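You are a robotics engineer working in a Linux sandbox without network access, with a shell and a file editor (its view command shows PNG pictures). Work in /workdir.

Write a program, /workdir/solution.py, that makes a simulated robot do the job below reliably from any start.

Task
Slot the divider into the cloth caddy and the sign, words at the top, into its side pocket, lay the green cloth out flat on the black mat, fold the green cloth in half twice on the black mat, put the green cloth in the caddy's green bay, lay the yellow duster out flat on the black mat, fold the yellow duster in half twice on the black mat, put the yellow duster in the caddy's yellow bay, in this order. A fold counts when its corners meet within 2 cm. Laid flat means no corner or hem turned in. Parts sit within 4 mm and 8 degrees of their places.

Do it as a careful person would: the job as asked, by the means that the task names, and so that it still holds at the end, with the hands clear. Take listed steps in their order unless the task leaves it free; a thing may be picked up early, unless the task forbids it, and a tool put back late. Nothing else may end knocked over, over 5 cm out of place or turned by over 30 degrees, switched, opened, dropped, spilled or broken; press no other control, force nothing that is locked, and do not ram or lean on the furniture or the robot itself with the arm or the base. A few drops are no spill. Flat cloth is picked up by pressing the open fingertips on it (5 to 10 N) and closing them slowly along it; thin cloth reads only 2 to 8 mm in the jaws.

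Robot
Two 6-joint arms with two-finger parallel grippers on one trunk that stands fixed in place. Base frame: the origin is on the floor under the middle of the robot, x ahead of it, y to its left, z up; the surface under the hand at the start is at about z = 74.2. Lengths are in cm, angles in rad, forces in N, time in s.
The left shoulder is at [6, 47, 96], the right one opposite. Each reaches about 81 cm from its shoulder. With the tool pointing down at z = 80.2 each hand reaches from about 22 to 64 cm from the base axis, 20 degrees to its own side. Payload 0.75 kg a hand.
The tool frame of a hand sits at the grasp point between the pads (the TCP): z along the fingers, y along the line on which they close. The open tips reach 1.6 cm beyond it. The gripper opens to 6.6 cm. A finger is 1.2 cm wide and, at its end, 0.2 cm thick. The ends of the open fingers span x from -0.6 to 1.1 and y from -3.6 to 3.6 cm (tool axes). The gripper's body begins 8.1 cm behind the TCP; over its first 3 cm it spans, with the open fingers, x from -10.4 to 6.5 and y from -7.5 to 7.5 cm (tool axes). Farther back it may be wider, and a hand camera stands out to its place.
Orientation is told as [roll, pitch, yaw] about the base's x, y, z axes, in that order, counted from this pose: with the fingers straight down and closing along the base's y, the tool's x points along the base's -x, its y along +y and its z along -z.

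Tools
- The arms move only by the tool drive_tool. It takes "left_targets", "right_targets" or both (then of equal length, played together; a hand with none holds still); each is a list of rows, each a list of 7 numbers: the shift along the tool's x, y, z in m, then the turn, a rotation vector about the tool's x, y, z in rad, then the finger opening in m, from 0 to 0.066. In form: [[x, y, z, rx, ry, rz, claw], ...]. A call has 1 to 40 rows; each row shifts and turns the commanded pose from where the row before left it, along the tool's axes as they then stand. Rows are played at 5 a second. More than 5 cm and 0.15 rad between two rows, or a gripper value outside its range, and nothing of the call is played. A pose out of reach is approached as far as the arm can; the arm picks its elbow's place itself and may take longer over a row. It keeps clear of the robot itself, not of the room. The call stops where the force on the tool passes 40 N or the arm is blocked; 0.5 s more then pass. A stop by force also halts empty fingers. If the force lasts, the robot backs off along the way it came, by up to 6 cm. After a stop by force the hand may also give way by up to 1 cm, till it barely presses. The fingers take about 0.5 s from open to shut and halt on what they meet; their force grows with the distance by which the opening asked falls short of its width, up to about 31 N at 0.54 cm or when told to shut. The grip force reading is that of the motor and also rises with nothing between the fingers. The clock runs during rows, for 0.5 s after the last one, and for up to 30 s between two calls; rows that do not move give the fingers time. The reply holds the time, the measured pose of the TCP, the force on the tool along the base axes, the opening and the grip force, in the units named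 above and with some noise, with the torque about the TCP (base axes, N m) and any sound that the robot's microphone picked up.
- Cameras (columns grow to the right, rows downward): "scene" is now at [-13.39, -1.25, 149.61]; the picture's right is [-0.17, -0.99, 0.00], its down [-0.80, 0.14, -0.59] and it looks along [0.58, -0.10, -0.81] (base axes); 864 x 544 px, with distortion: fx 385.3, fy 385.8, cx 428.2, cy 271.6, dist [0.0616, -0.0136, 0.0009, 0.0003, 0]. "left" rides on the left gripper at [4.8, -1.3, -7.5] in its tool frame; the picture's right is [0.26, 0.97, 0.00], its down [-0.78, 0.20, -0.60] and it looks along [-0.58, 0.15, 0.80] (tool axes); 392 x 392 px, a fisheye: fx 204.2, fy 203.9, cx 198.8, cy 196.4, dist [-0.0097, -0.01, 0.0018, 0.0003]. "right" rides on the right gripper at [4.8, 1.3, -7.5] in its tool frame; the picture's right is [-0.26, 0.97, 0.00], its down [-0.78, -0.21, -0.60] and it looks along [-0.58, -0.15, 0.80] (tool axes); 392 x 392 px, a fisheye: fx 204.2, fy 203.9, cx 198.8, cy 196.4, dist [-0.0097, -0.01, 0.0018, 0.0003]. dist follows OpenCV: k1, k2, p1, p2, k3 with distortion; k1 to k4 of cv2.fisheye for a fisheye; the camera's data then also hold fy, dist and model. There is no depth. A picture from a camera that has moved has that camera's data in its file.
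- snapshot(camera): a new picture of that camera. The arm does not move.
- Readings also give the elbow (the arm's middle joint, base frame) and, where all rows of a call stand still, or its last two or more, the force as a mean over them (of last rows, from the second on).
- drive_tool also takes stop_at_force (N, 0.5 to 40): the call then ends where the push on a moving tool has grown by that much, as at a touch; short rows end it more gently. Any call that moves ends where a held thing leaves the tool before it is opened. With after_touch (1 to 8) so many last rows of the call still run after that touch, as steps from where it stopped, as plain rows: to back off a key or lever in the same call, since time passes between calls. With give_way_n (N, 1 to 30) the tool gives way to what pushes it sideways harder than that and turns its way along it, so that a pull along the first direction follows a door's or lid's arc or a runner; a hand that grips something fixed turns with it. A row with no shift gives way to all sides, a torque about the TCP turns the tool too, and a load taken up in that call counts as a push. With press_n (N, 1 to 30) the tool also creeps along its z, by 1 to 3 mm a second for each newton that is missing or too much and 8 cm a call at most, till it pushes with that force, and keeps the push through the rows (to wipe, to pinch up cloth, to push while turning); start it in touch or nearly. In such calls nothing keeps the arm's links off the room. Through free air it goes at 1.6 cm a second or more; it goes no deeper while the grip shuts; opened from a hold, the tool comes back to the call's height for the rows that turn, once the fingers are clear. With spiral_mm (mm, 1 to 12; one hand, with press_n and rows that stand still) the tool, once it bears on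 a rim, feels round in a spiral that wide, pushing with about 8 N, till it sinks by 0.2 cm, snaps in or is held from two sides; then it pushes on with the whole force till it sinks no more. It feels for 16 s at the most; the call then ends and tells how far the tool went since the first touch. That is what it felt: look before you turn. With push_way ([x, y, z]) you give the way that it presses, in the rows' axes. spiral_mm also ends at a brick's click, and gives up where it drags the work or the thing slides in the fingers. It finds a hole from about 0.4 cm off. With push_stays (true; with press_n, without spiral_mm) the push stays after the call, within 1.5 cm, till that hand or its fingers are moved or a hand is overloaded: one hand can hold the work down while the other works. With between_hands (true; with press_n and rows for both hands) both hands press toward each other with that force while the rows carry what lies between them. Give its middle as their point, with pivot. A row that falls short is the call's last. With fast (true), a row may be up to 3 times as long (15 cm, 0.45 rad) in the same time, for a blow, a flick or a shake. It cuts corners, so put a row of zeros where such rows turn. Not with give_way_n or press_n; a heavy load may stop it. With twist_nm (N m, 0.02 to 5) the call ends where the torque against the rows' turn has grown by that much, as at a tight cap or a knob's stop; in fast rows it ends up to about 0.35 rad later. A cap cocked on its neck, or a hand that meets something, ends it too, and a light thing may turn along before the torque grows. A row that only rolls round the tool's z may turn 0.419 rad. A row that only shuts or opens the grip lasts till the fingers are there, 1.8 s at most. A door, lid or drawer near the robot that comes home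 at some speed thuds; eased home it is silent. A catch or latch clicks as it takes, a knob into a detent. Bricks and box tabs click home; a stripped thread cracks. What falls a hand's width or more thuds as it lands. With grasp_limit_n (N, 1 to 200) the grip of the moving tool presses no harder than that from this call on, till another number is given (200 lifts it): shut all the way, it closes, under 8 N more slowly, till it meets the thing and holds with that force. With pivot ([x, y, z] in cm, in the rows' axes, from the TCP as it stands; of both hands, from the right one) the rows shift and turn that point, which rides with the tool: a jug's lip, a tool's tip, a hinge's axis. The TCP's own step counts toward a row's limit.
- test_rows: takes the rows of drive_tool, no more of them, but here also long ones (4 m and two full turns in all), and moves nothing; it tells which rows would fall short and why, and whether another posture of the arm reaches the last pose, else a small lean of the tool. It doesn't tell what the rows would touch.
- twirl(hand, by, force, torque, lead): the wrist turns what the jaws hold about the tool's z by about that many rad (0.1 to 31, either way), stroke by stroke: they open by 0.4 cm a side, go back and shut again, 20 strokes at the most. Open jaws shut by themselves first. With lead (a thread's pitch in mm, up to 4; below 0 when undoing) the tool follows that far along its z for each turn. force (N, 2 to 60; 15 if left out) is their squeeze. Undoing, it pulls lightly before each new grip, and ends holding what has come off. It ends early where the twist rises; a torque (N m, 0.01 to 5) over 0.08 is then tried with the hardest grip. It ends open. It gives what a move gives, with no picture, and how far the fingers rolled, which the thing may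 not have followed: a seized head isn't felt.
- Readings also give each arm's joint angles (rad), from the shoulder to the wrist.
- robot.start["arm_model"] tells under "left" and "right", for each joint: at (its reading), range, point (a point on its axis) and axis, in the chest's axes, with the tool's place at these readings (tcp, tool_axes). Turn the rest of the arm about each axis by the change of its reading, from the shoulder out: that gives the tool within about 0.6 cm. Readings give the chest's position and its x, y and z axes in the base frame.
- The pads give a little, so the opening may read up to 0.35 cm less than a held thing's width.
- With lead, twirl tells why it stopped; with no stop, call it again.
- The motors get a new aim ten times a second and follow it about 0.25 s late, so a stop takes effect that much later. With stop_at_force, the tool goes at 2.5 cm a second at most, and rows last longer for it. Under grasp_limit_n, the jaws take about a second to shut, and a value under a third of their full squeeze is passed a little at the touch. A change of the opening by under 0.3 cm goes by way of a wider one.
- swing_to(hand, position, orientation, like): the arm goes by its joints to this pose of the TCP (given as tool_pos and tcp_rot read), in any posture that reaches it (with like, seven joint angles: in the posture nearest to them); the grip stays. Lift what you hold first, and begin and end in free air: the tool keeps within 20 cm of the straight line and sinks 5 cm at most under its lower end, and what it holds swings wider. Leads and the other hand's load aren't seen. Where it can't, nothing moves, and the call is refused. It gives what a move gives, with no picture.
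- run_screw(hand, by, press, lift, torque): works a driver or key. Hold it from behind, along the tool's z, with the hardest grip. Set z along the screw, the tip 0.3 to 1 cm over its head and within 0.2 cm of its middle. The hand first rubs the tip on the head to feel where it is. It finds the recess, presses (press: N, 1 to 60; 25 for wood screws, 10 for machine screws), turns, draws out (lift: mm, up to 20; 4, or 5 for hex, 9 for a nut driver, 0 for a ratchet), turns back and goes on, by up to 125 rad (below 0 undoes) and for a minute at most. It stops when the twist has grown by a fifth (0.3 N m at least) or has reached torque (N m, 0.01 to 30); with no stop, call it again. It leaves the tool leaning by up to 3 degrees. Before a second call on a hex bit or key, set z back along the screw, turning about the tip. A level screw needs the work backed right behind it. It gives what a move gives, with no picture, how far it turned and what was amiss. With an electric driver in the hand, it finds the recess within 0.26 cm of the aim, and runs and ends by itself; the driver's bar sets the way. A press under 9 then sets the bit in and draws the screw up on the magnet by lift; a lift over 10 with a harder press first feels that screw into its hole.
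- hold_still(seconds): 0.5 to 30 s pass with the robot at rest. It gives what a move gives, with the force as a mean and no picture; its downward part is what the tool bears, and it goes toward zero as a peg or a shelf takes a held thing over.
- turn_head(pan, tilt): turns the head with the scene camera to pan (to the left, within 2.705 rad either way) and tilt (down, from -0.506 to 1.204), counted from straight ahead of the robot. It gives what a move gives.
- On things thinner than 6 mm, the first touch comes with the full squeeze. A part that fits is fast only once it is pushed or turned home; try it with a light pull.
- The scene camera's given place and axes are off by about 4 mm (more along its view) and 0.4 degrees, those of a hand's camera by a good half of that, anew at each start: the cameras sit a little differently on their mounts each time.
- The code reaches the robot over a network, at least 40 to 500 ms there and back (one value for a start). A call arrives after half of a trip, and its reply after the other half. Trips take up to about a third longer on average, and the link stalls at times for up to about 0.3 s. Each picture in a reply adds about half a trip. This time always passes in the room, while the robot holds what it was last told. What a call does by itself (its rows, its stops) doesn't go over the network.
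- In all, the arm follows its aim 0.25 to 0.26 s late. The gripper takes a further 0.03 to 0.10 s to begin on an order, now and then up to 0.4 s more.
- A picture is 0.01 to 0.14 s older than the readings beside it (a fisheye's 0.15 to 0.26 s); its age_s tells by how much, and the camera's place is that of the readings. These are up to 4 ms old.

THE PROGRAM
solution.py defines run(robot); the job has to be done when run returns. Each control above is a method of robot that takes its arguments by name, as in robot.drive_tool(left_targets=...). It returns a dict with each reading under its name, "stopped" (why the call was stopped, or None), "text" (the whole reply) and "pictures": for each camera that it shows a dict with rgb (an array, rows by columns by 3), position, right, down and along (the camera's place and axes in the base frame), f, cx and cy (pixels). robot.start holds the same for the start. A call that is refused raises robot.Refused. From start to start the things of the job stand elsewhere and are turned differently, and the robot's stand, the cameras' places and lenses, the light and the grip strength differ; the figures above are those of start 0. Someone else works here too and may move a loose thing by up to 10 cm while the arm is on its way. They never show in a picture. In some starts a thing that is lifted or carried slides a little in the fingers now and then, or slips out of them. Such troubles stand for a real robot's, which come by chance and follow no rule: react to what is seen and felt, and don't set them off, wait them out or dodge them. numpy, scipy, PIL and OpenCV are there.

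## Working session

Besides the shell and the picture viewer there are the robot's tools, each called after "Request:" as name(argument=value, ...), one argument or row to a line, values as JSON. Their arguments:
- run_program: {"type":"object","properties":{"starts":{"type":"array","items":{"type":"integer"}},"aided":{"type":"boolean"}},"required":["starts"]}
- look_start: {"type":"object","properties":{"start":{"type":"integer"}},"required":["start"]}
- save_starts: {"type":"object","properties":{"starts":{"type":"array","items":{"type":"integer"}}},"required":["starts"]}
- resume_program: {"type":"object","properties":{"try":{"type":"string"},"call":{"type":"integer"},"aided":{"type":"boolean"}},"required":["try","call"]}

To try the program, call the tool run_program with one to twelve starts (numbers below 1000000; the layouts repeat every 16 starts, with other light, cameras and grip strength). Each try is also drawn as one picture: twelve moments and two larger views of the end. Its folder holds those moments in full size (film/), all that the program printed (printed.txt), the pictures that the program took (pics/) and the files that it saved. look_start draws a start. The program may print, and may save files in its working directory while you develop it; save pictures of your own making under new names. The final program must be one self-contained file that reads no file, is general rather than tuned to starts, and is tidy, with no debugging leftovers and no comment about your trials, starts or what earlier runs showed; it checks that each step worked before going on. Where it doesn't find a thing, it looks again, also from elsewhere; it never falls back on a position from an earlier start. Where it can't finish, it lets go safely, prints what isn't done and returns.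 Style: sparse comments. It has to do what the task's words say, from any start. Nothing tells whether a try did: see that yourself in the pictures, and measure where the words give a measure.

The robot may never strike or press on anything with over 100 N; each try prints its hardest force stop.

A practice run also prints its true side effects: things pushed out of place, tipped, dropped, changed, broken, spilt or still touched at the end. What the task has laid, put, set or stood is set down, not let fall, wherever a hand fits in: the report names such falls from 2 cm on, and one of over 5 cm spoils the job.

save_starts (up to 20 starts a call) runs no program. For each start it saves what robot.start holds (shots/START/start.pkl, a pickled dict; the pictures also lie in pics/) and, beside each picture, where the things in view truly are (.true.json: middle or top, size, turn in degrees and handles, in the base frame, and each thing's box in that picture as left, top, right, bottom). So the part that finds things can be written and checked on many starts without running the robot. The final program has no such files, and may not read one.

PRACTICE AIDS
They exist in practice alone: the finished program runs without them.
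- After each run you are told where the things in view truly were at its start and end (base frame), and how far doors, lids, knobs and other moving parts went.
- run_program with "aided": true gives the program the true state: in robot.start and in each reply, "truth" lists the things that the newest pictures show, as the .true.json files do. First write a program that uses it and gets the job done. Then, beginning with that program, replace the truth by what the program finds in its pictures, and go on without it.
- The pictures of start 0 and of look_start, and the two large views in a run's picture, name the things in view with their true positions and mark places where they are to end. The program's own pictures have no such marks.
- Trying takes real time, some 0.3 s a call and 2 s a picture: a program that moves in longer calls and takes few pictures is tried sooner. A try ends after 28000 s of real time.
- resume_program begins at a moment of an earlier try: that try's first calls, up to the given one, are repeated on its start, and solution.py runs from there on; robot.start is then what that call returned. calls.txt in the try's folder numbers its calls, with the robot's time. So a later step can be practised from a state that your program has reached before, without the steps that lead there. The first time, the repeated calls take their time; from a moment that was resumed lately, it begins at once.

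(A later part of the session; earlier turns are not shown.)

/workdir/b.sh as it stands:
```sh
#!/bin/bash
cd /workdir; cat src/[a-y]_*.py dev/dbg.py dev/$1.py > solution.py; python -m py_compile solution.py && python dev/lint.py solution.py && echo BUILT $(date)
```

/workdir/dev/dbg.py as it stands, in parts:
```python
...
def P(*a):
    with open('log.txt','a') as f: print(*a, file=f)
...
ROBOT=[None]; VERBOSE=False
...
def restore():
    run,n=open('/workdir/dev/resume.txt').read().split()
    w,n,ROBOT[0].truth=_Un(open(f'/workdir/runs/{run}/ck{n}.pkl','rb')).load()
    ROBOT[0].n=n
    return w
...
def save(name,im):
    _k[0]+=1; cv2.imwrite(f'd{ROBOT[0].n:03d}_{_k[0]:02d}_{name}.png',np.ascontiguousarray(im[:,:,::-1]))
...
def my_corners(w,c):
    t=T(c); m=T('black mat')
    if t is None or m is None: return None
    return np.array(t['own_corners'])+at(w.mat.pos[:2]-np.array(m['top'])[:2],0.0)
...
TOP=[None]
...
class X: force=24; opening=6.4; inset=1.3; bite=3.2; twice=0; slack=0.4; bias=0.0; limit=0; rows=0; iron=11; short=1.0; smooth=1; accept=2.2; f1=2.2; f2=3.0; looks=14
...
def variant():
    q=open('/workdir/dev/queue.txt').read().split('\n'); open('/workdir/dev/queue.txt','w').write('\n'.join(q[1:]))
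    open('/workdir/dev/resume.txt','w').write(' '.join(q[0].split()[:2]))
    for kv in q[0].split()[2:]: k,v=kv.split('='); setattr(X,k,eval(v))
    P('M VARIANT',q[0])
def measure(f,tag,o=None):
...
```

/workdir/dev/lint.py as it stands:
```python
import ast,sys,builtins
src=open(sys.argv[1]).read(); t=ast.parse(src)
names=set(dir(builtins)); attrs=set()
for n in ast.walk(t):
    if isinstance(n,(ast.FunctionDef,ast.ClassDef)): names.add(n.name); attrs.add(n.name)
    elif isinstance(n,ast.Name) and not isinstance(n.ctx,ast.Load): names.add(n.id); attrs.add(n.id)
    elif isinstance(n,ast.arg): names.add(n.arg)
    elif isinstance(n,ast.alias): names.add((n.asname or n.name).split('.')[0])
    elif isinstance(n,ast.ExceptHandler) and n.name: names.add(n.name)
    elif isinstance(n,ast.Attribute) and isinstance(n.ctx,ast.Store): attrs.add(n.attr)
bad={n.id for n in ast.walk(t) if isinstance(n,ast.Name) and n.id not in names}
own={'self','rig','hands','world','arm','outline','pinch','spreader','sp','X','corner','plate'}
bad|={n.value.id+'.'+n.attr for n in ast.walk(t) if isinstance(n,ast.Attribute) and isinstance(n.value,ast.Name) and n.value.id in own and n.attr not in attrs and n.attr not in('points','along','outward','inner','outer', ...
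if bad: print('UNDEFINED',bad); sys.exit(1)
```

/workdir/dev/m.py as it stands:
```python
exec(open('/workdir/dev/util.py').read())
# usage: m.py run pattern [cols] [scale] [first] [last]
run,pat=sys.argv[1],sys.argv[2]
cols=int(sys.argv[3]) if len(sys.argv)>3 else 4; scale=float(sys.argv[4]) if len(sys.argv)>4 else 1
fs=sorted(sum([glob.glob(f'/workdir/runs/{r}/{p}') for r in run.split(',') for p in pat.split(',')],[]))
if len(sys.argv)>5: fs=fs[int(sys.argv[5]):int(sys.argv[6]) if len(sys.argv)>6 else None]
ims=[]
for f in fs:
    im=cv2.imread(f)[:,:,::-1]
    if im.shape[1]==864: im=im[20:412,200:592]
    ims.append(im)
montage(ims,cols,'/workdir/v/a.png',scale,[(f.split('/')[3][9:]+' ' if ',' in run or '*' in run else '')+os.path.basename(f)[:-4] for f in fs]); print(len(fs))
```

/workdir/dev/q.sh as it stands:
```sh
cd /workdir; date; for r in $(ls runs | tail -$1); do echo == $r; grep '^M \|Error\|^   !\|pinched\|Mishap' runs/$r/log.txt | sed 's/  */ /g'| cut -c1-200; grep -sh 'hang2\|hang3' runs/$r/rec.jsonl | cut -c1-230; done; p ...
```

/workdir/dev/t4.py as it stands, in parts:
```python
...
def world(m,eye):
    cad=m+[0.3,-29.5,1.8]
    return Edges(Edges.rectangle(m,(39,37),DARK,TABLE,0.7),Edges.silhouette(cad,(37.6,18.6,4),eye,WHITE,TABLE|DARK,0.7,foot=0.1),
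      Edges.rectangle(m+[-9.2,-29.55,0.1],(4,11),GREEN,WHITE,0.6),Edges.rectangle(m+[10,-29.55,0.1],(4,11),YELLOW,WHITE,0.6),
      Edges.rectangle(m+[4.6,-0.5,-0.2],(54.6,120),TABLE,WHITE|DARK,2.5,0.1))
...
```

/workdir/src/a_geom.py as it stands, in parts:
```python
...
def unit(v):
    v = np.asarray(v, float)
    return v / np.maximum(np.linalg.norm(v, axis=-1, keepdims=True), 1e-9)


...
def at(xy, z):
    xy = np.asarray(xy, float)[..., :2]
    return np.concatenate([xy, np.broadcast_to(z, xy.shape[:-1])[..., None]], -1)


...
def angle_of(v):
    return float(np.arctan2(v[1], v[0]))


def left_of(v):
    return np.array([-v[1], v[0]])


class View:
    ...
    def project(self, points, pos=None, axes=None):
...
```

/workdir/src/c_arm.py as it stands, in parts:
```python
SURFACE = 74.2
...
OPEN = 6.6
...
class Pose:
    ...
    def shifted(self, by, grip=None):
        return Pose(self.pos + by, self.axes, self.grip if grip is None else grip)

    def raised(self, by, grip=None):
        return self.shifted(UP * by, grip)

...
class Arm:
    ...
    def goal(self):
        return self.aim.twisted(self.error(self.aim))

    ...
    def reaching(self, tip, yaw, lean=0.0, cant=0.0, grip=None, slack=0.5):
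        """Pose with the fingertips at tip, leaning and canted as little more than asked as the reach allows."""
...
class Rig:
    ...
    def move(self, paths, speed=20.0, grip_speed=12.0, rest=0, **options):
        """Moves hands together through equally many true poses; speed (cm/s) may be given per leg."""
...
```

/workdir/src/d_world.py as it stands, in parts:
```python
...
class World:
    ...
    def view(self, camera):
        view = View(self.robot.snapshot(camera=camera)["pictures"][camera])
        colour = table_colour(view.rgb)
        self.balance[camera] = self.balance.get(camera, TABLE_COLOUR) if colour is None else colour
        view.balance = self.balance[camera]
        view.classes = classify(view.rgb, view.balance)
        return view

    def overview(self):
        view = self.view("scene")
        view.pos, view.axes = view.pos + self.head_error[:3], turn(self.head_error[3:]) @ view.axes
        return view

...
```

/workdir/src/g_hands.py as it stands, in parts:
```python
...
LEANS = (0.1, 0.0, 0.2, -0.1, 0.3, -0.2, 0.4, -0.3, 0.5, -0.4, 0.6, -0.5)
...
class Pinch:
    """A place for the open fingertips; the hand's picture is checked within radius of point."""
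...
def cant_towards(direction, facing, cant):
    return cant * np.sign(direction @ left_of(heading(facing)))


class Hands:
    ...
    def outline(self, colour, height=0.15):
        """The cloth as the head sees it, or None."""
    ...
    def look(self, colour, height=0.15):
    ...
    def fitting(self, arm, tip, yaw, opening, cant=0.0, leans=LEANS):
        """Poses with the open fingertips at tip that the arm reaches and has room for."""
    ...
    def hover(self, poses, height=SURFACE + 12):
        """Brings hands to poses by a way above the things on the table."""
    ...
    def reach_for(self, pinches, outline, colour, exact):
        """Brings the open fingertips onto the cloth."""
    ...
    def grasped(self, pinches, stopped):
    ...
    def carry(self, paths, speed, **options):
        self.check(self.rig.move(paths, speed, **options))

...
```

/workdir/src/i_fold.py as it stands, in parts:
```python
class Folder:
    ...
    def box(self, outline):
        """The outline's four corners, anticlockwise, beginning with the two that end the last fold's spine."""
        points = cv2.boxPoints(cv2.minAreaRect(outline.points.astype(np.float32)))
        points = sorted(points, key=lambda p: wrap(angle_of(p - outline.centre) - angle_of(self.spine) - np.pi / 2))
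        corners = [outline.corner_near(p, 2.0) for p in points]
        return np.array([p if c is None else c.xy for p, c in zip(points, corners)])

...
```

```bash
cd /workdir; cat > dev/p_u.py <<'EOF'
X.ins=2.2; X.hs=(6,8,10,12); X.dx=0.0; X.dy=0.0; X.b=2.4; X.c=0.35
def zs(f,tag):
    f.world.overview(); f.world.last=None; c=my_corners(f.world,f.colour)
    P('M  ',tag,ROBOT[0].n,'w',[a.width for a in f.rig.arms],np.round(c[f.order]-f.c0,1).tolist(),'tips',[np.round(a.pose.tip-f.c0[0],1).tolist() for a in f.rig.arms]); return c[f.order]
def shot(f,arm,tag):
    v=f.world.view(arm.name); c=v.project(arm.read.tip).astype(int); save('s_'+tag,cv2.resize(v.rgb[max(c[1]-190,0):c[1]+110,c[0]-150:c[0]+150][::-1,::-1],(320,320),interpolation=cv2.INTER_CUBIC))
def head(f,tag,at_=(36,0,78.)):
    v=f.world.overview(); f.world.last=None; c=v.project(np.array(at_)).astype(int); save('s_'+tag,cv2.resize(v.rgb[c[1]-80:c[1]+70,c[0]-75:c[0]+75],(320,320),interpolation=cv2.INTER_CUBIC))
def fold_u(self,outline):
    hands,rig=self.hands,self.rig; t=self.thickness
    c=my_corners(self.world,self.colour); k=np.argsort(-c[:,1]); self.order=sorted(k[:2],key=lambda i:c[i,2])+sorted(k[2:],key=lambda i:c[i,2]); self.c0=c[self.order]
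    corners=self.box(outline); near,far=rig.left,rig.right
    end,corner=corners[0],corners[3]; P('M   box',corners)
    s=unit(corners[1]-corners[0]); e=left_of(s)*np.sign(left_of(s)@(corner-end))
    rim=outline.rim(end+X.ins*s,e); opening=X.b+1.6; yaw=angle_of(-s)
    for cant in (X.c,0.28,0.2,0.1):
        tip=at(rim+e*(X.b-opening/2*np.cos(cant)),SURFACE+opening/2*np.sin(cant)+0.1)
        options=list(hands.fitting(far,tip,yaw,opening,cant_towards(e,yaw,cant),LEANS+(0.55,0.62)))
        if options: break
    pose=options[0][1]; P('M   cant',cant,pose.axes[:,2])
    p=Pinch(far,pose,rim,12); hands.reach_for([p],outline,self.colour,False)
    closed=p.pose.raised(-0.4).shifted(at(e*np.cos(cant),-np.sin(cant))*opening/2,0.0)
    hands.grasped([p],rig.move({far:closed},4,grip_speed=2.5,rest=2)); zs(self,'spine'); shot(self,far,'spine')
    here=far.goal.tip[:2]
    hands.hover({near:near.reaching(at(corner-9*s-3*e,SURFACE+6),angle_of(s),0.3,grip=OPEN)})
    for h in X.hs:
        hands.carry({far:far.reaching(at(here+h*(X.dx*e+X.dy*s),SURFACE+h),yaw,0.7,cant_towards(e,yaw,0.3),0.0)},8,rest=2); zs(self,'h%d'%h); shot(self,near,'h%d'%h); head(self,'h%d'%h)
@guarded
def run(robot):
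    variant(); f=restore(); TOP[0]=f; h=f.hands; colour=f.colour
    o=h.look(colour,0.15+f.thickness); measure(f,'f1',o)
    fold_u(f,o)
EOF
./b.sh p_u; printf '036_start68 200\n' > dev/queue.txt
```

```text
BUILT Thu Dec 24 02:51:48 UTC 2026
```

Request:
resume_program(
  try="036_start68",
  call=200,
  aided=true,
)

```text
start 68: the program ran to its end; ended at 360 s after 33 calls; force stops 0; side effects: wipes green is still touched; picture: runs/066_start68/film.png
truly, at the start (base frame, cm): red divider middle [50.3, -5.5, 76.7], turned -102.0 degrees; white sign middle [47.7, -19.6, 77.7], turned -121.0 degrees; green cloth middle [38.2, 26.6, 76.8], its own corners [[44.0, 34.7, 75.1], [35.5, 30.0, 74.3], [30.8, 21.4, 74.3], [45.0, 33.8, 75.9]], 20% lying open; black mat top [47.7, -6.5, 74.2], turned -90.0 degrees; caddy's green bay top [38.4, -36.0, 74.4], turned -90.0 degrees; yellow duster middle [56.7, 24.0, 75.5], its own corners [[58.2, 31.0, 74.1], [60.7, 19.9, 74.1], [59.5, 19.0, 77.2], [52.8, 35.1, 74.2]], 31% lying open; caddy's yellow bay top [57.6, -36.0, 74.4], turned -90.0 degrees; cloth caddy middle [48.0, -37.0, 76.0], turned -90.0 degrees
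truly, at the end (base frame, cm): red divider middle [48.1, -36.1, 76.9], turned -90.0 degrees; white sign middle [48.0, -46.5, 77.9], turned -180.0 degrees; green cloth middle [39.8, -11.6, 77.0], its own corners [[37.2, -26.5, 76.5], [32.2, 0.3, 75.2], [32.3, 0.6, 74.5], [39.1, -26.1, 75.3]], 40% lying open; caddy's green bay top [38.4, -36.1, 74.4], turned -90.0 degrees; yellow duster middle [56.7, 24.0, 75.5], its own corners [[58.2, 31.0, 74.1], [60.7, 19.9, 74.1], [59.5, 19.0, 77.2], [52.8, 35.1, 74.2]], 31% lying open; caddy's yellow bay top [57.6, -36.1, 74.4], turned -90.0 degrees; cloth caddy middle [48.0, -37.1, 76.0], turned -90.0 degrees
```

```bash
cd /workdir; bash dev/q.sh 1 'd*_s_*.png' 5 1
```

```text
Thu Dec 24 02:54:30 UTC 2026
== 066_start68
M VARIANT 036_start68 200
M g f1 201 t326 WORST 0.8 [-0.3 -0.3 0.7] [-0.2 -0.1 0.6] box [15.2 28.1] at [-16. -1.6]
M box [[ 46.35 -21.73]
M cant 0.35 [-0.34 -0.11 -0.93]
 pinched right 0.75 at [ 46.14 -19.53] [-1.17 0.01 -0.19] [7.59 2.81 4.84] 339.6
M spine 209 w [4.5, 0.53] [[0.0, 0.0, 0.0], [0.0, 0.0, 0.0], [-0.1, -0.1, 0.0], [0.0, -0.1, 0.0]] tips [[4.3, 29.6, 20.2], [11.1, -26.0, 2.6]]
 ! 214 349.6 ['left hand out of reach, approached as far as the arm can: row 1 (row 1: joint 2 at its end (1 is at the shoulder); short by 5.0 cm and 0.14 rad)']
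 ! 216 352.0 ['right hand out of reach, approached as far as the arm can: row 1 (row 1: the arm would meet the other arm; short by 0.9 cm and 0.122 rad)']
M h6 217 w [6.6, 0.53] [[-0.3, -0.6, 0.0], [-0.2, -0.6, 0.0], [1.0, -0.9, 0.0], [1.1, -0.9, 0.0]] tips [[2.6, -24.6, 9.9], [11.2, -25.9, 5.3]]
 ! 222 355.1 ['right hand out of reach, approached as far as the arm can: row 1 (row 1: the arm would meet the other arm; short by 2.7 cm and 0.105 rad)']
M h8 223 w [6.6, 0.53] [[-0.3, -0.8, 0.0], [-0.2, -0.9, 0.0], [1.2, -1.1, 0.0], [1.3, -1.1, 0.0]] tips [[2.6, -24.6, 9.9], [11.2, -26.0, 5.5]]
M h10 227 w [6.6, 0.53] [[-0.1, -3.6, 0.0], [0.0, -3.7, 0.0], [4.8, -3.6, 0.1], [4.4, -3.6, 0.1]] tips [[2.5, -24.6, 9.9], [11.0, -26.2, 9.8]]
M h12 231 w [6.6, 0.53] [[0.0, -5.2, 0.0], [0.2, -5.2, 0.0], [7.8, -4.3, 0.8], [6.1, -4.6, 1.4]] tips [[2.5, -24.6, 9.9], [11.0, -26.1, 11.8]]
9
```

View /workdir/v/a.png

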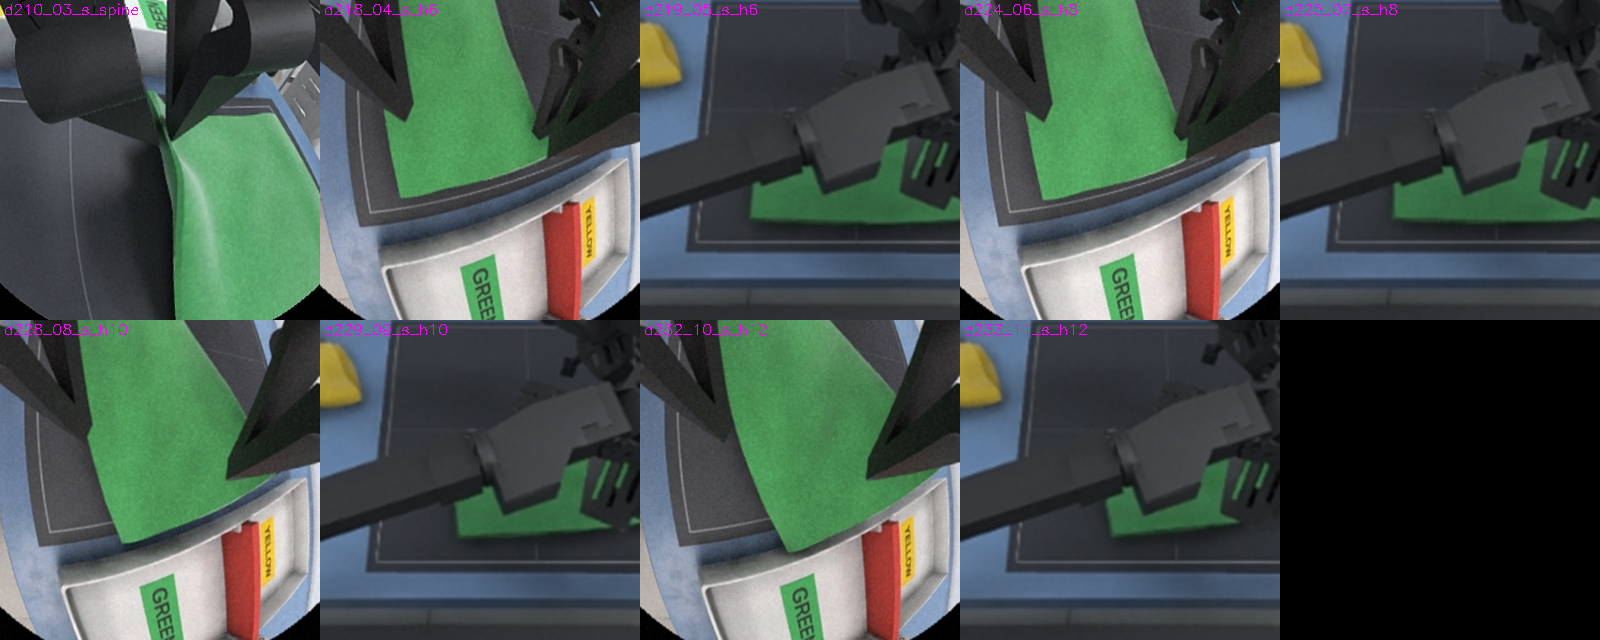

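```bash
cd /workdir && ls && ls dev && wc -l src/* && cat src/a_geom.py src/c_arm.py
```

```text
__pycache__
b.sh
dev
pics
runs
shots
solution.py
src
start0
v
calib.pkl
dbg.py
e.py
ed.py
f2.py
f3.py
lint.py
looks.py
m.py
mock.py
old
p_c.py
p_calib.py
p_contact.py
p_e.py
p_h.py
p_look.py
p_o.py
p_plates.py
p_play.py
p_r.py
p_s.py
p_t.py
p_u.py
p_x.py
q.sh
queue.txt
r.sh
resume.txt
s.sh
t1.py
t10.py
t11.py
t12.py
t2.py
t3.py
t4.py
t5.py
t6.py
t7.py
t8.py
t9.py
t_bar.py
t_bar2.py
t_bar3.py
t_c.py
t_edge.py
t_f.py
t_f2.py
t_k.py
t_m.py
t_q.py
t_s.py
t_s2.py
util.py
x.py
x2.py
x3.py
x4.py
   106 src/a_geom.py
   130 src/b_edges.py
   316 src/c_arm.py
   248 src/d_world.py
   314 src/e_plates.py
    93 src/f_outline.py
   321 src/g_hands.py
   226 src/h_spread.py
   201 src/i_fold.py
  1955 total
import re
from itertools import islice, product

import cv2
import numpy as np
from scipy import ndimage as ndi
from scipy.optimize import least_squares
from scipy.spatial.transform import Rotation

UP = np.array([0.0, 0.0, 1.0])
POINT_DOWN = np.diag([-1.0, 1.0, -1.0])


def unit(v):
    v = np.asarray(v, float)
    return v / np.maximum(np.linalg.norm(v, axis=-1, keepdims=True), 1e-9)


def norm(v):
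    return float(np.linalg.norm(v))


def turn(vector):
    return cv2.Rodrigues(np.asarray(vector, float))[0]


def turn_of(matrix):
    return Rotation.from_matrix(matrix).as_rotvec()


def wrap(angle, period=2 * np.pi):
    return (angle + period / 2) % period - period / 2


def at(xy, z):
    xy = np.asarray(xy, float)[..., :2]
    return np.concatenate([xy, np.broadcast_to(z, xy.shape[:-1])[..., None]], -1)


def heading(angle):
    return np.array([np.cos(angle), np.sin(angle)])


def angle_of(v):
    return float(np.arctan2(v[1], v[0]))


def left_of(v):
    return np.array([-v[1], v[0]])


class View:
    """A picture with its camera model."""

    def __init__(self, picture):
        self.rgb = np.asarray(picture["rgb"])
        self.pos = np.array(picture["position"], float)
        u, _, vt = np.linalg.svd(np.array([picture[k] for k in ("right", "down", "along")], float).T)
        self.axes = u @ vt
        self.focal = np.array([picture["f"], picture.get("fy", picture["f"])], float)
        self.centre = np.array([picture["cx"], picture["cy"]], float)
        self.dist = np.array(picture["dist"], float)
        self.fisheye = picture["model"] == "fisheye"

    def project(self, points, pos=None, axes=None):
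        p = (np.asarray(points, float) - (self.pos if pos is None else pos)) @ (self.axes if axes is None else axes)
        k = self.dist
        if self.fisheye:
            r = np.maximum(np.hypot(p[..., 0], p[..., 1]), 1e-9)
            t = np.arctan2(r, p[..., 2])
            s = np.minimum(t * t, 3.0)
            xy = p[..., :2] * (t * (1 + s * (k[0] + s * (k[1] + s * (k[2] + s * k[3])))) / r)[..., None]
        else:
            x, y = np.moveaxis(p[..., :2] / np.maximum(p[..., 2:], 1e-3), -1, 0)
            s = np.minimum(x * x + y * y, 3.0)
            g = 1 + s * (k[0] + s * (k[1] + s * k[4]))
            xy = np.stack([x * g + 2 * k[2] * x * y + k[3] * (s + 2 * x * x),
                           y * g + k[2] * (s + 2 * y * y) + 2 * k[3] * x * y], -1)
        return xy * self.focal + self.centre

    def rays(self, pixels):
        pixels = np.asarray(pixels, float)
        xy = (pixels.reshape(-1, 2) - self.centre) / self.focal
        k = self.dist
        if self.fisheye:
            r = np.maximum(np.linalg.norm(xy, axis=1), 1e-9)
            t = r
            for _ in range(5):
                s = t * t
                t = r / (1 + s * (k[0] + s * (k[1] + s * (k[2] + s * k[3]))))
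            d = np.c_[xy * (np.sin(t) / r)[:, None], np.cos(t)]
        else:
            d = unit(at(cv2.undistortPoints(xy[:, None], np.eye(3), k)[:, 0], 1.0))
        return (d @ self.axes.T).reshape(pixels.shape[:-1] + (3,))

    def on_plane(self, pixels, z):
        d = self.rays(pixels)
        return self.pos + d * ((z - self.pos[2]) / np.minimum(d[..., 2], -0.02))[..., None]


def sample(image, pixels, outside=0.0):
    pixels = np.asarray(pixels, np.float32)
    grid = pixels if pixels.ndim == 3 else pixels.reshape(-1, 1, 2)
    out = cv2.remap(image, np.ascontiguousarray(grid), None, cv2.INTER_LINEAR,
                    borderMode=cv2.BORDER_CONSTANT, borderValue=(outside,) * 3)
    return out.reshape(pixels.shape[:-1] + image.shape[2:])


SURFACE = 74.2
TIP = 1.6
OPEN = 6.6
ROW_TIME = 0.2
TRIM_LIMIT = np.array([3.0] * 3 + [0.15] * 3)


class Pose:
    """A rigid frame; for a hand also the finger opening and how hard it is to press down."""

    def __init__(self, pos, axes=np.eye(3), grip=None, push=0.0):
        self.pos, self.axes, self.grip, self.push = np.array(pos, float), np.array(axes, float), grip, push

    def __matmul__(self, other):
        if isinstance(other, Pose):
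            return Pose(self.pos + self.axes @ other.pos, self.axes @ other.axes)
        return np.asarray(other, float) @ self.axes.T + self.pos

    def inverse(self):
        return Pose(-self.pos @ self.axes, self.axes.T)

    def shifted(self, by, grip=None):
        return Pose(self.pos + by, self.axes, self.grip if grip is None else grip)

    def raised(self, by, grip=None):
        return self.shifted(UP * by, grip)

    def opened(self, grip):
        return Pose(self.pos, self.axes, grip)

    def twisted(self, twist):
        return Pose(self.pos + twist[:3], turn(twist[3:]) @ self.axes, self.grip)

    def twist_to(self, other):
        return np.r_[other.pos - self.pos, turn_of(other.axes @ self.axes.T)]

    @property
    def yaw(self):
        return angle_of(self.axes[:, 0])

    @property
    def facing(self):
        """Heading of a hand."""
        return angle_of(-left_of(self.axes[:, 1]))

    @property
    def tip(self):
        return self.pos + TIP * self.axes[:, 2]


def level(xy, z, yaw):
    return Pose(at(xy, z), turn(UP * yaw))


def hand_axes(yaw, lean=0.0, cant=0.0):
    """Fingers down and closing across the heading yaw; they lean towards that heading and cant to its left."""
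    return turn(UP * yaw) @ turn([cant, 0, 0]) @ turn([0, -lean, 0]) @ POINT_DOWN


def tips_at(tip, axes, grip=None):
    return Pose(tip - TIP * axes[:, 2], axes, grip)


class Arm:
    """One arm: its reach, its command, and how its true pose differs from the read one."""

    SPREAD = np.r_[[0.04] * 6, [0.5, 0.5, 0.15], [0.2] * 3, [0.004] * 3]
    LOOSENESS = np.diag([0.08] * 3 + [0.003] * 3) ** 2
    FRICTION = np.array([4.0, 10.0, 5.5, 1.0, 1.0, 5.0]) / 1000
    STIFFNESS = np.array([2.4, 2.4, 2.7, 1.1, 1.1, 1.1]) * 1e4

    def __init__(self, name, start):
        self.name = name
        model = start["arm_model"][name]
        points = np.array(model["point"]) + start["chest position"]
        self.shoulder = points[1]
        self.side = np.sign(self.shoulder[1])
        self.upper, self.fore = norm(points[3] - points[1]), norm(points[5] - points[3])
        self.hand = norm(np.array(model["tcp"]) + start["chest position"] - points[5])
        self.information, self.evidence = np.diag(self.SPREAD ** -2), np.zeros(len(self.SPREAD))
        self.offsets = self.evidence.copy()
        self.update(start)
        self.aim = self.sent = self.read.opened(min(self.width, OPEN))
        self.trim, self.lead = np.zeros(6), np.zeros(6)

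    def update(self, reply):
        axes = Rotation.from_euler("xyz", reply[self.name + "_tcp_rot"]).as_matrix() @ POINT_DOWN
        self.read = Pose(reply[self.name + "_tool_pos"], axes)
        self.width = reply[self.name + "_grip_width"]
        self.force = np.array(reply.get(self.name + "_mean force", reply[self.name + "_force"]))

    def links(self, pose):
        wrist = pose.pos - self.hand * pose.axes[:, 2]
        span = wrist - self.shoulder
        out, far = unit(at(span, 0.0)), norm(span)
        rise = np.arcsin(span[2] / far) + np.arccos(
            np.clip((self.upper ** 2 + far ** 2 - self.fore ** 2) / (2 * self.upper * far), -1, 1))
        return out, rise, self.shoulder + self.upper * (np.cos(rise) * out + np.sin(rise) * UP), wrist

    def roll(self, pose):
        """Angle of the last joint."""
        _, _, elbow, wrist = self.links(pose)
        hinge = unit(np.cross(wrist - elbow, pose.axes[:, 2]))
        return float(np.arctan2(hinge @ pose.axes[:, 0], hinge @ pose.axes[:, 1]))

    def slack(self, pose):
        """How far, in cm, the pose lies inside the arm's comfortable range."""
        out, rise, elbow, wrist = self.links(pose)
        fore, z = unit(wrist - elbow), pose.axes[:, 2]
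        bend, hinge = np.arccos(np.clip(fore @ z, -1, 1)), unit(np.cross(fore, z))
        span = norm(wrist - self.shoulder)
        return float(min(self.upper + self.fore - 0.6 - span, span - 16, 12 * (rise - 0.19), 12 * (bend - 0.25),
                         12 * (2.1 - bend), 8 * (2.8 - abs(self.roll(pose))), 8 * (hinge @ np.cross(UP, out) - 0.2)))

    def error_basis(self, pose):
        """Twists of the tool (first nine) and its camera (all) per unit of each unknown offset."""
        out, _, elbow, wrist = self.links(pose)
        across, fore, z = np.cross(UP, out), unit(wrist - elbow), pose.axes[:, 2]
        joints = ((UP, self.shoulder), (across, self.shoulder), (across, elbow), (fore, wrist),
                  (unit(np.cross(fore, z)), wrist), (z, wrist))
        lens = pose @ [4.8, -1.3 * self.side, -7.5]
        turns = [np.r_[np.cross(a, pose.pos - p), a] for a, p in joints + tuple((a, lens) for a in pose.axes.T)]
        shifts = [np.r_[a, 0, 0, 0] for a in (*np.eye(3), *pose.axes.T)]
        return np.array(turns[:6] + shifts + turns[6:]).T

    def error(self, read):
        return self.error_basis(read)[:, :9] @ self.offsets[:9]

    def learn(self, twist, covariance):
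        basis, weight = self.error_basis(self.read), np.linalg.inv(covariance + self.LOOSENESS)
        self.information = self.information + basis.T @ weight @ basis
        self.evidence = self.evidence + basis.T @ weight @ twist
        self.offsets = np.linalg.solve(self.information, self.evidence)

    def to_read(self, pose):
        guess = pose.twisted(-self.error(pose))
        return pose.twisted(-self.error(guess))

    @property
    def pose(self):
        return self.read.twisted(self.error(self.read))

    @property
    def goal(self):
        return self.aim.twisted(self.error(self.aim))

    def reaches(self, *poses, slack=0.0):
        error = self.error(poses[0]) if self.slack(poses[0]) > -6 else np.zeros(6)
        return all(self.slack(p.twisted(-error)) >= slack for p in poses)

    def reaching(self, tip, yaw, lean=0.0, cant=0.0, grip=None, slack=0.5):
        """Pose with the fingertips at tip, leaning and canted as little more than asked as the reach allows."""
        low = tip[2] < SURFACE + 5
        options = [(abs(l - lean) + 1.6 * abs(c - cant) + (l - lean) ** 2, l, c)
                   for l in lean + np.arange(-0.5, 1.3, 0.05) for c in cant + np.arange(-0.7, 0.75, 0.1)
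                   if np.hypot(l, c) < (0.7 if low else 1.35)]
        error, best = self.error(tips_at(tip, hand_axes(yaw, lean, cant))), (-np.inf, None)
        for _, l, c in sorted(options):
            pose = tips_at(tip, hand_axes(yaw, l, c), grip)
            room = self.slack(pose.twisted(-error))
            if room >= slack:
                return pose
            best = max(best, (room, pose), key=lambda b: b[0])
        return best[1]

    def bearing(self, point):
        return angle_of(np.asarray(point)[:2] - self.shoulder[:2])

    def between(self, a, b, share):
        """Pose on the way from a to b, turning the way that the last joint allows."""
        turning = wrap(angle_of(b.axes[:, 1]) - angle_of(a.axes[:, 1]))
        if abs(turning) > 1.0 and min(-a.axes[2, 2], -b.axes[2, 2]) > 0.4:
            expected = self.roll(a) - self.roll(b) + wrap(self.bearing(b.pos) - self.bearing(a.pos))
            turning = expected + wrap(turning - expected)
        rest = turn_of(turn(-UP * turning) @ b.axes @ a.axes.T)
        return Pose(a.pos + share * (b.pos - a.pos), turn(UP * turning * share) @ turn(rest * share) @ a.axes,
                    a.grip + share * (b.grip - a.grip)), abs(turning) + norm(rest)

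    def overcome(self, twist, pose):
        """Leads each joint's command by its friction, the way that it is to move."""
        jacobian = self.error_basis(pose)[:, :6]
        if pose.push:
            # the joints are wound up so that the fingertips press straight down and do not skid
            self.lead = np.zeros(6)
            return jacobian @ (jacobian[2] * -pose.push / self.STIFFNESS)
        step = np.linalg.solve(jacobian, twist)
        self.lead = np.clip(self.lead + 5 * np.sign(step) * np.maximum(np.abs(step) - 3e-4, 0), -self.FRICTION, self.FRICTION)
        return jacobian @ self.lead

    def row_to(self, pose):
        command = pose.twisted(self.trim + self.overcome(self.aim.twist_to(pose), pose))
        shift, spin = (command.pos - self.sent.pos) @ self.sent.axes, turn_of(self.sent.axes.T @ command.axes)
        shift, spin = shift * min(1.0, 4.95 / max(norm(shift), 1e-9)), spin * min(1.0, 0.148 / max(norm(spin), 1e-9))
        self.aim, self.sent = pose, self.sent @ Pose(shift, turn(spin))
        return [float(v) for v in (*(shift / 100), *spin, np.clip(pose.grip, 0, OPEN) / 100)]

    def resume(self, sent):
        self.sent, self.aim = sent, self.read.opened(self.aim.grip)

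    def body(self, grip):
        """Points on the outside of the hand, in the tool's frame."""
        fingers = [[x, side * (grip / 2 + y), z] for side in (-1, 1) for z, wide, thick in
                   ((TIP, 0.6, 0.2), (0, 0.8, 1.0), (-1.5, 1.0, 1.8), (-3, 1.3, 3.2), (-4.5, 1.8, 4.2), (-6.5, 2.0, 4.2))
                   for x in (-wide, wide) for y in (0, thick)]
        rail = [[x, y, z] for x in (-3.5, 3.5) for y in np.linspace(-7.5, 7.5, 7) for z in (-8.1, -11.5)]
        camera = [[x, y - 1.3 * self.side, z] for x in (3.5, 6.5) for y in (-1.4, 1.4) for z in (-6.4, -9)]
        bracket = [[x, y, z] for x in (-7, -10.6) for y in (-3, 0, 3) for z in (-8.1, -11, -14)]
        wrist = [[x, y, z] for x in (-3, 3) for y in (-3.5, 3.5) for z in (-15, -19, -23)]
        return np.array(fingers + rail + camera + bracket + wrist)


class Rig:
    """Moves both arms in true coordinates."""

    def __init__(self, robot):
        self.robot = robot
        self.left, self.right = Arm("left", robot.start), Arm("right", robot.start)
        self.arms = (self.left, self.right)
        self.reply = robot.start

    def other(self, arm):
        return self.right if arm is self.left else self.left

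    def note(self, reply):
        self.reply = reply
        for arm in self.arms:
            arm.update(reply)

    def play(self, paths, **options):
        """Plays lists of read poses as rows; gives the reason if it was stopped."""
        first, count, skip = 0, max(len(p) for p in paths.values()), 0
        while first < count:
            rows, trails = {}, {}
            for arm, path in paths.items():
                rows[arm.name + "_targets"], trails[arm] = [], [(arm.sent, arm.aim)]
                for pose in path[first:first + 40]:
                    rows[arm.name + "_targets"].append(arm.row_to(pose))
                    trails[arm].append((arm.sent, arm.aim))
            self.note(self.robot.drive_tool(**rows, **options))
            stopped, played = self.reply["stopped"], min(count - first, 40)
            short = re.findall(r"(\w+) hand out of reach.*?row (\d+)", self.reply["text"])
            ends = re.findall(r"row (\d+)", stopped or "")[:1] or [number for _, number in short]
            row = min([played] + [max(int(number), 1) for number in ends])
            for arm, trail in trails.items():
                arm.sent, arm.aim = trail[row]
                if stopped and "row's line" in stopped:
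                    way = unit(arm.sent.pos - trail[row - 1][0].pos)
                    arm.resume(arm.sent.shifted(way * ((arm.read.pos - arm.sent.pos) @ way)))
                elif stopped or arm.name in dict(short):
                    arm.resume(arm.read)
                elif "press_n" in options:
                    way = arm.sent.axes @ options["push_way"]
                    arm.resume(arm.sent.shifted(way * ((arm.read.pos - arm.sent.pos) @ way + 0.4)))
            if stopped:
                return stopped
            # a row that falls short ends the call; the rest of the way is taken up a little farther on
            skip += row < played
            first = min(first + row + skip, count - 1) if row < played else first + row
        return None

    def press(self, paths, force, **options):
        """Plays the paths while the hands press down."""
        way = unit(sum(-UP @ arm.sent.axes for arm in paths))
        return self.play(paths, press_n=force, push_way=[float(v) for v in way], **options)

    def move(self, paths, speed=20.0, grip_speed=12.0, rest=0, **options):
        """Moves hands together through equally many true poses; speed (cm/s) may be given per leg."""
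        paths = {arm: [p] if isinstance(p, Pose) else list(p) for arm, p in paths.items()}
        legs = max(len(p) for p in paths.values())
        steps = {arm: [arm.aim] for arm in paths}
        for leg, pace in enumerate(np.broadcast_to(speed, legs)):
            ends, count = {}, 1
            for arm, path in paths.items():
                a, b = steps[arm][-1], arm.to_read(path[min(leg, len(path) - 1)])
                ends[arm] = a, b.opened(a.grip if b.grip is None else b.grip)
                count = max(count, norm(b.pos - a.pos) / (pace * ROW_TIME), arm.between(*ends[arm], 0)[1] / 0.13,
                            abs(ends[arm][1].grip - a.grip) / (grip_speed * ROW_TIME))
            count = int(np.ceil(count))
            for arm, (a, b) in ends.items():
                steps[arm] += [arm.between(a, b, k / count)[0] for k in range(1, count + 1)]
        return self.play({arm: s[1:] + [s[-1]] * rest for arm, s in steps.items()}, **options)

    def settle(self, *arms, within=0.2, angle=0.025, rounds=3, weights=(1, 1, 1)):
        """Trims the command in free air until the hands rest where they are aimed."""
        for _ in range(rounds):
            paths = {}
            for arm in arms:
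                miss = arm.read.twist_to(arm.aim)
                if norm(miss[:3] * weights) > within or norm(miss[3:]) > angle:
                    miss *= min(0.8, 1.5 / max(norm(miss[:3]), 1e-6), 0.1 / max(norm(miss[3:]), 1e-6))
                    arm.trim = np.clip(arm.trim + miss, -TRIM_LIMIT, TRIM_LIMIT)
                    arm.overcome(miss, arm.aim)
                    paths[arm] = [arm.aim] * 2
            if not paths or self.play(paths):
                break

    def grip(self, openings, speed=12.0, rest=1, **options):
        count = max(int(np.ceil(abs(o - arm.aim.grip) / (speed * ROW_TIME))) for arm, o in openings.items())
        return self.play({arm: [arm.aim.opened(g) for g in np.r_[np.linspace(arm.aim.grip, o, count + 1)[1:], [o] * rest]]
                          for arm, o in openings.items()}, **options)

    def parked(self, arm):
        return Pose(at(arm.shoulder + [21, -3 * arm.side, 0], SURFACE + 28), hand_axes(0.0), OPEN)

    def park(self, *arms):
        paths = {}
        for arm in arms or self.arms:
            here, home = arm.goal, self.parked(arm)
            if norm(here.pos - home.pos) > 3:
                inward = unit(at(arm.shoulder - here.pos, 0.0))
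                rise = max(SURFACE + 16 - here.pos[2], 0.0)
                paths[arm] = [here.raised(rise / 2), here.shifted(UP * rise + inward * rise / 3), home]
        if paths:
            self.move(paths, 22)
```

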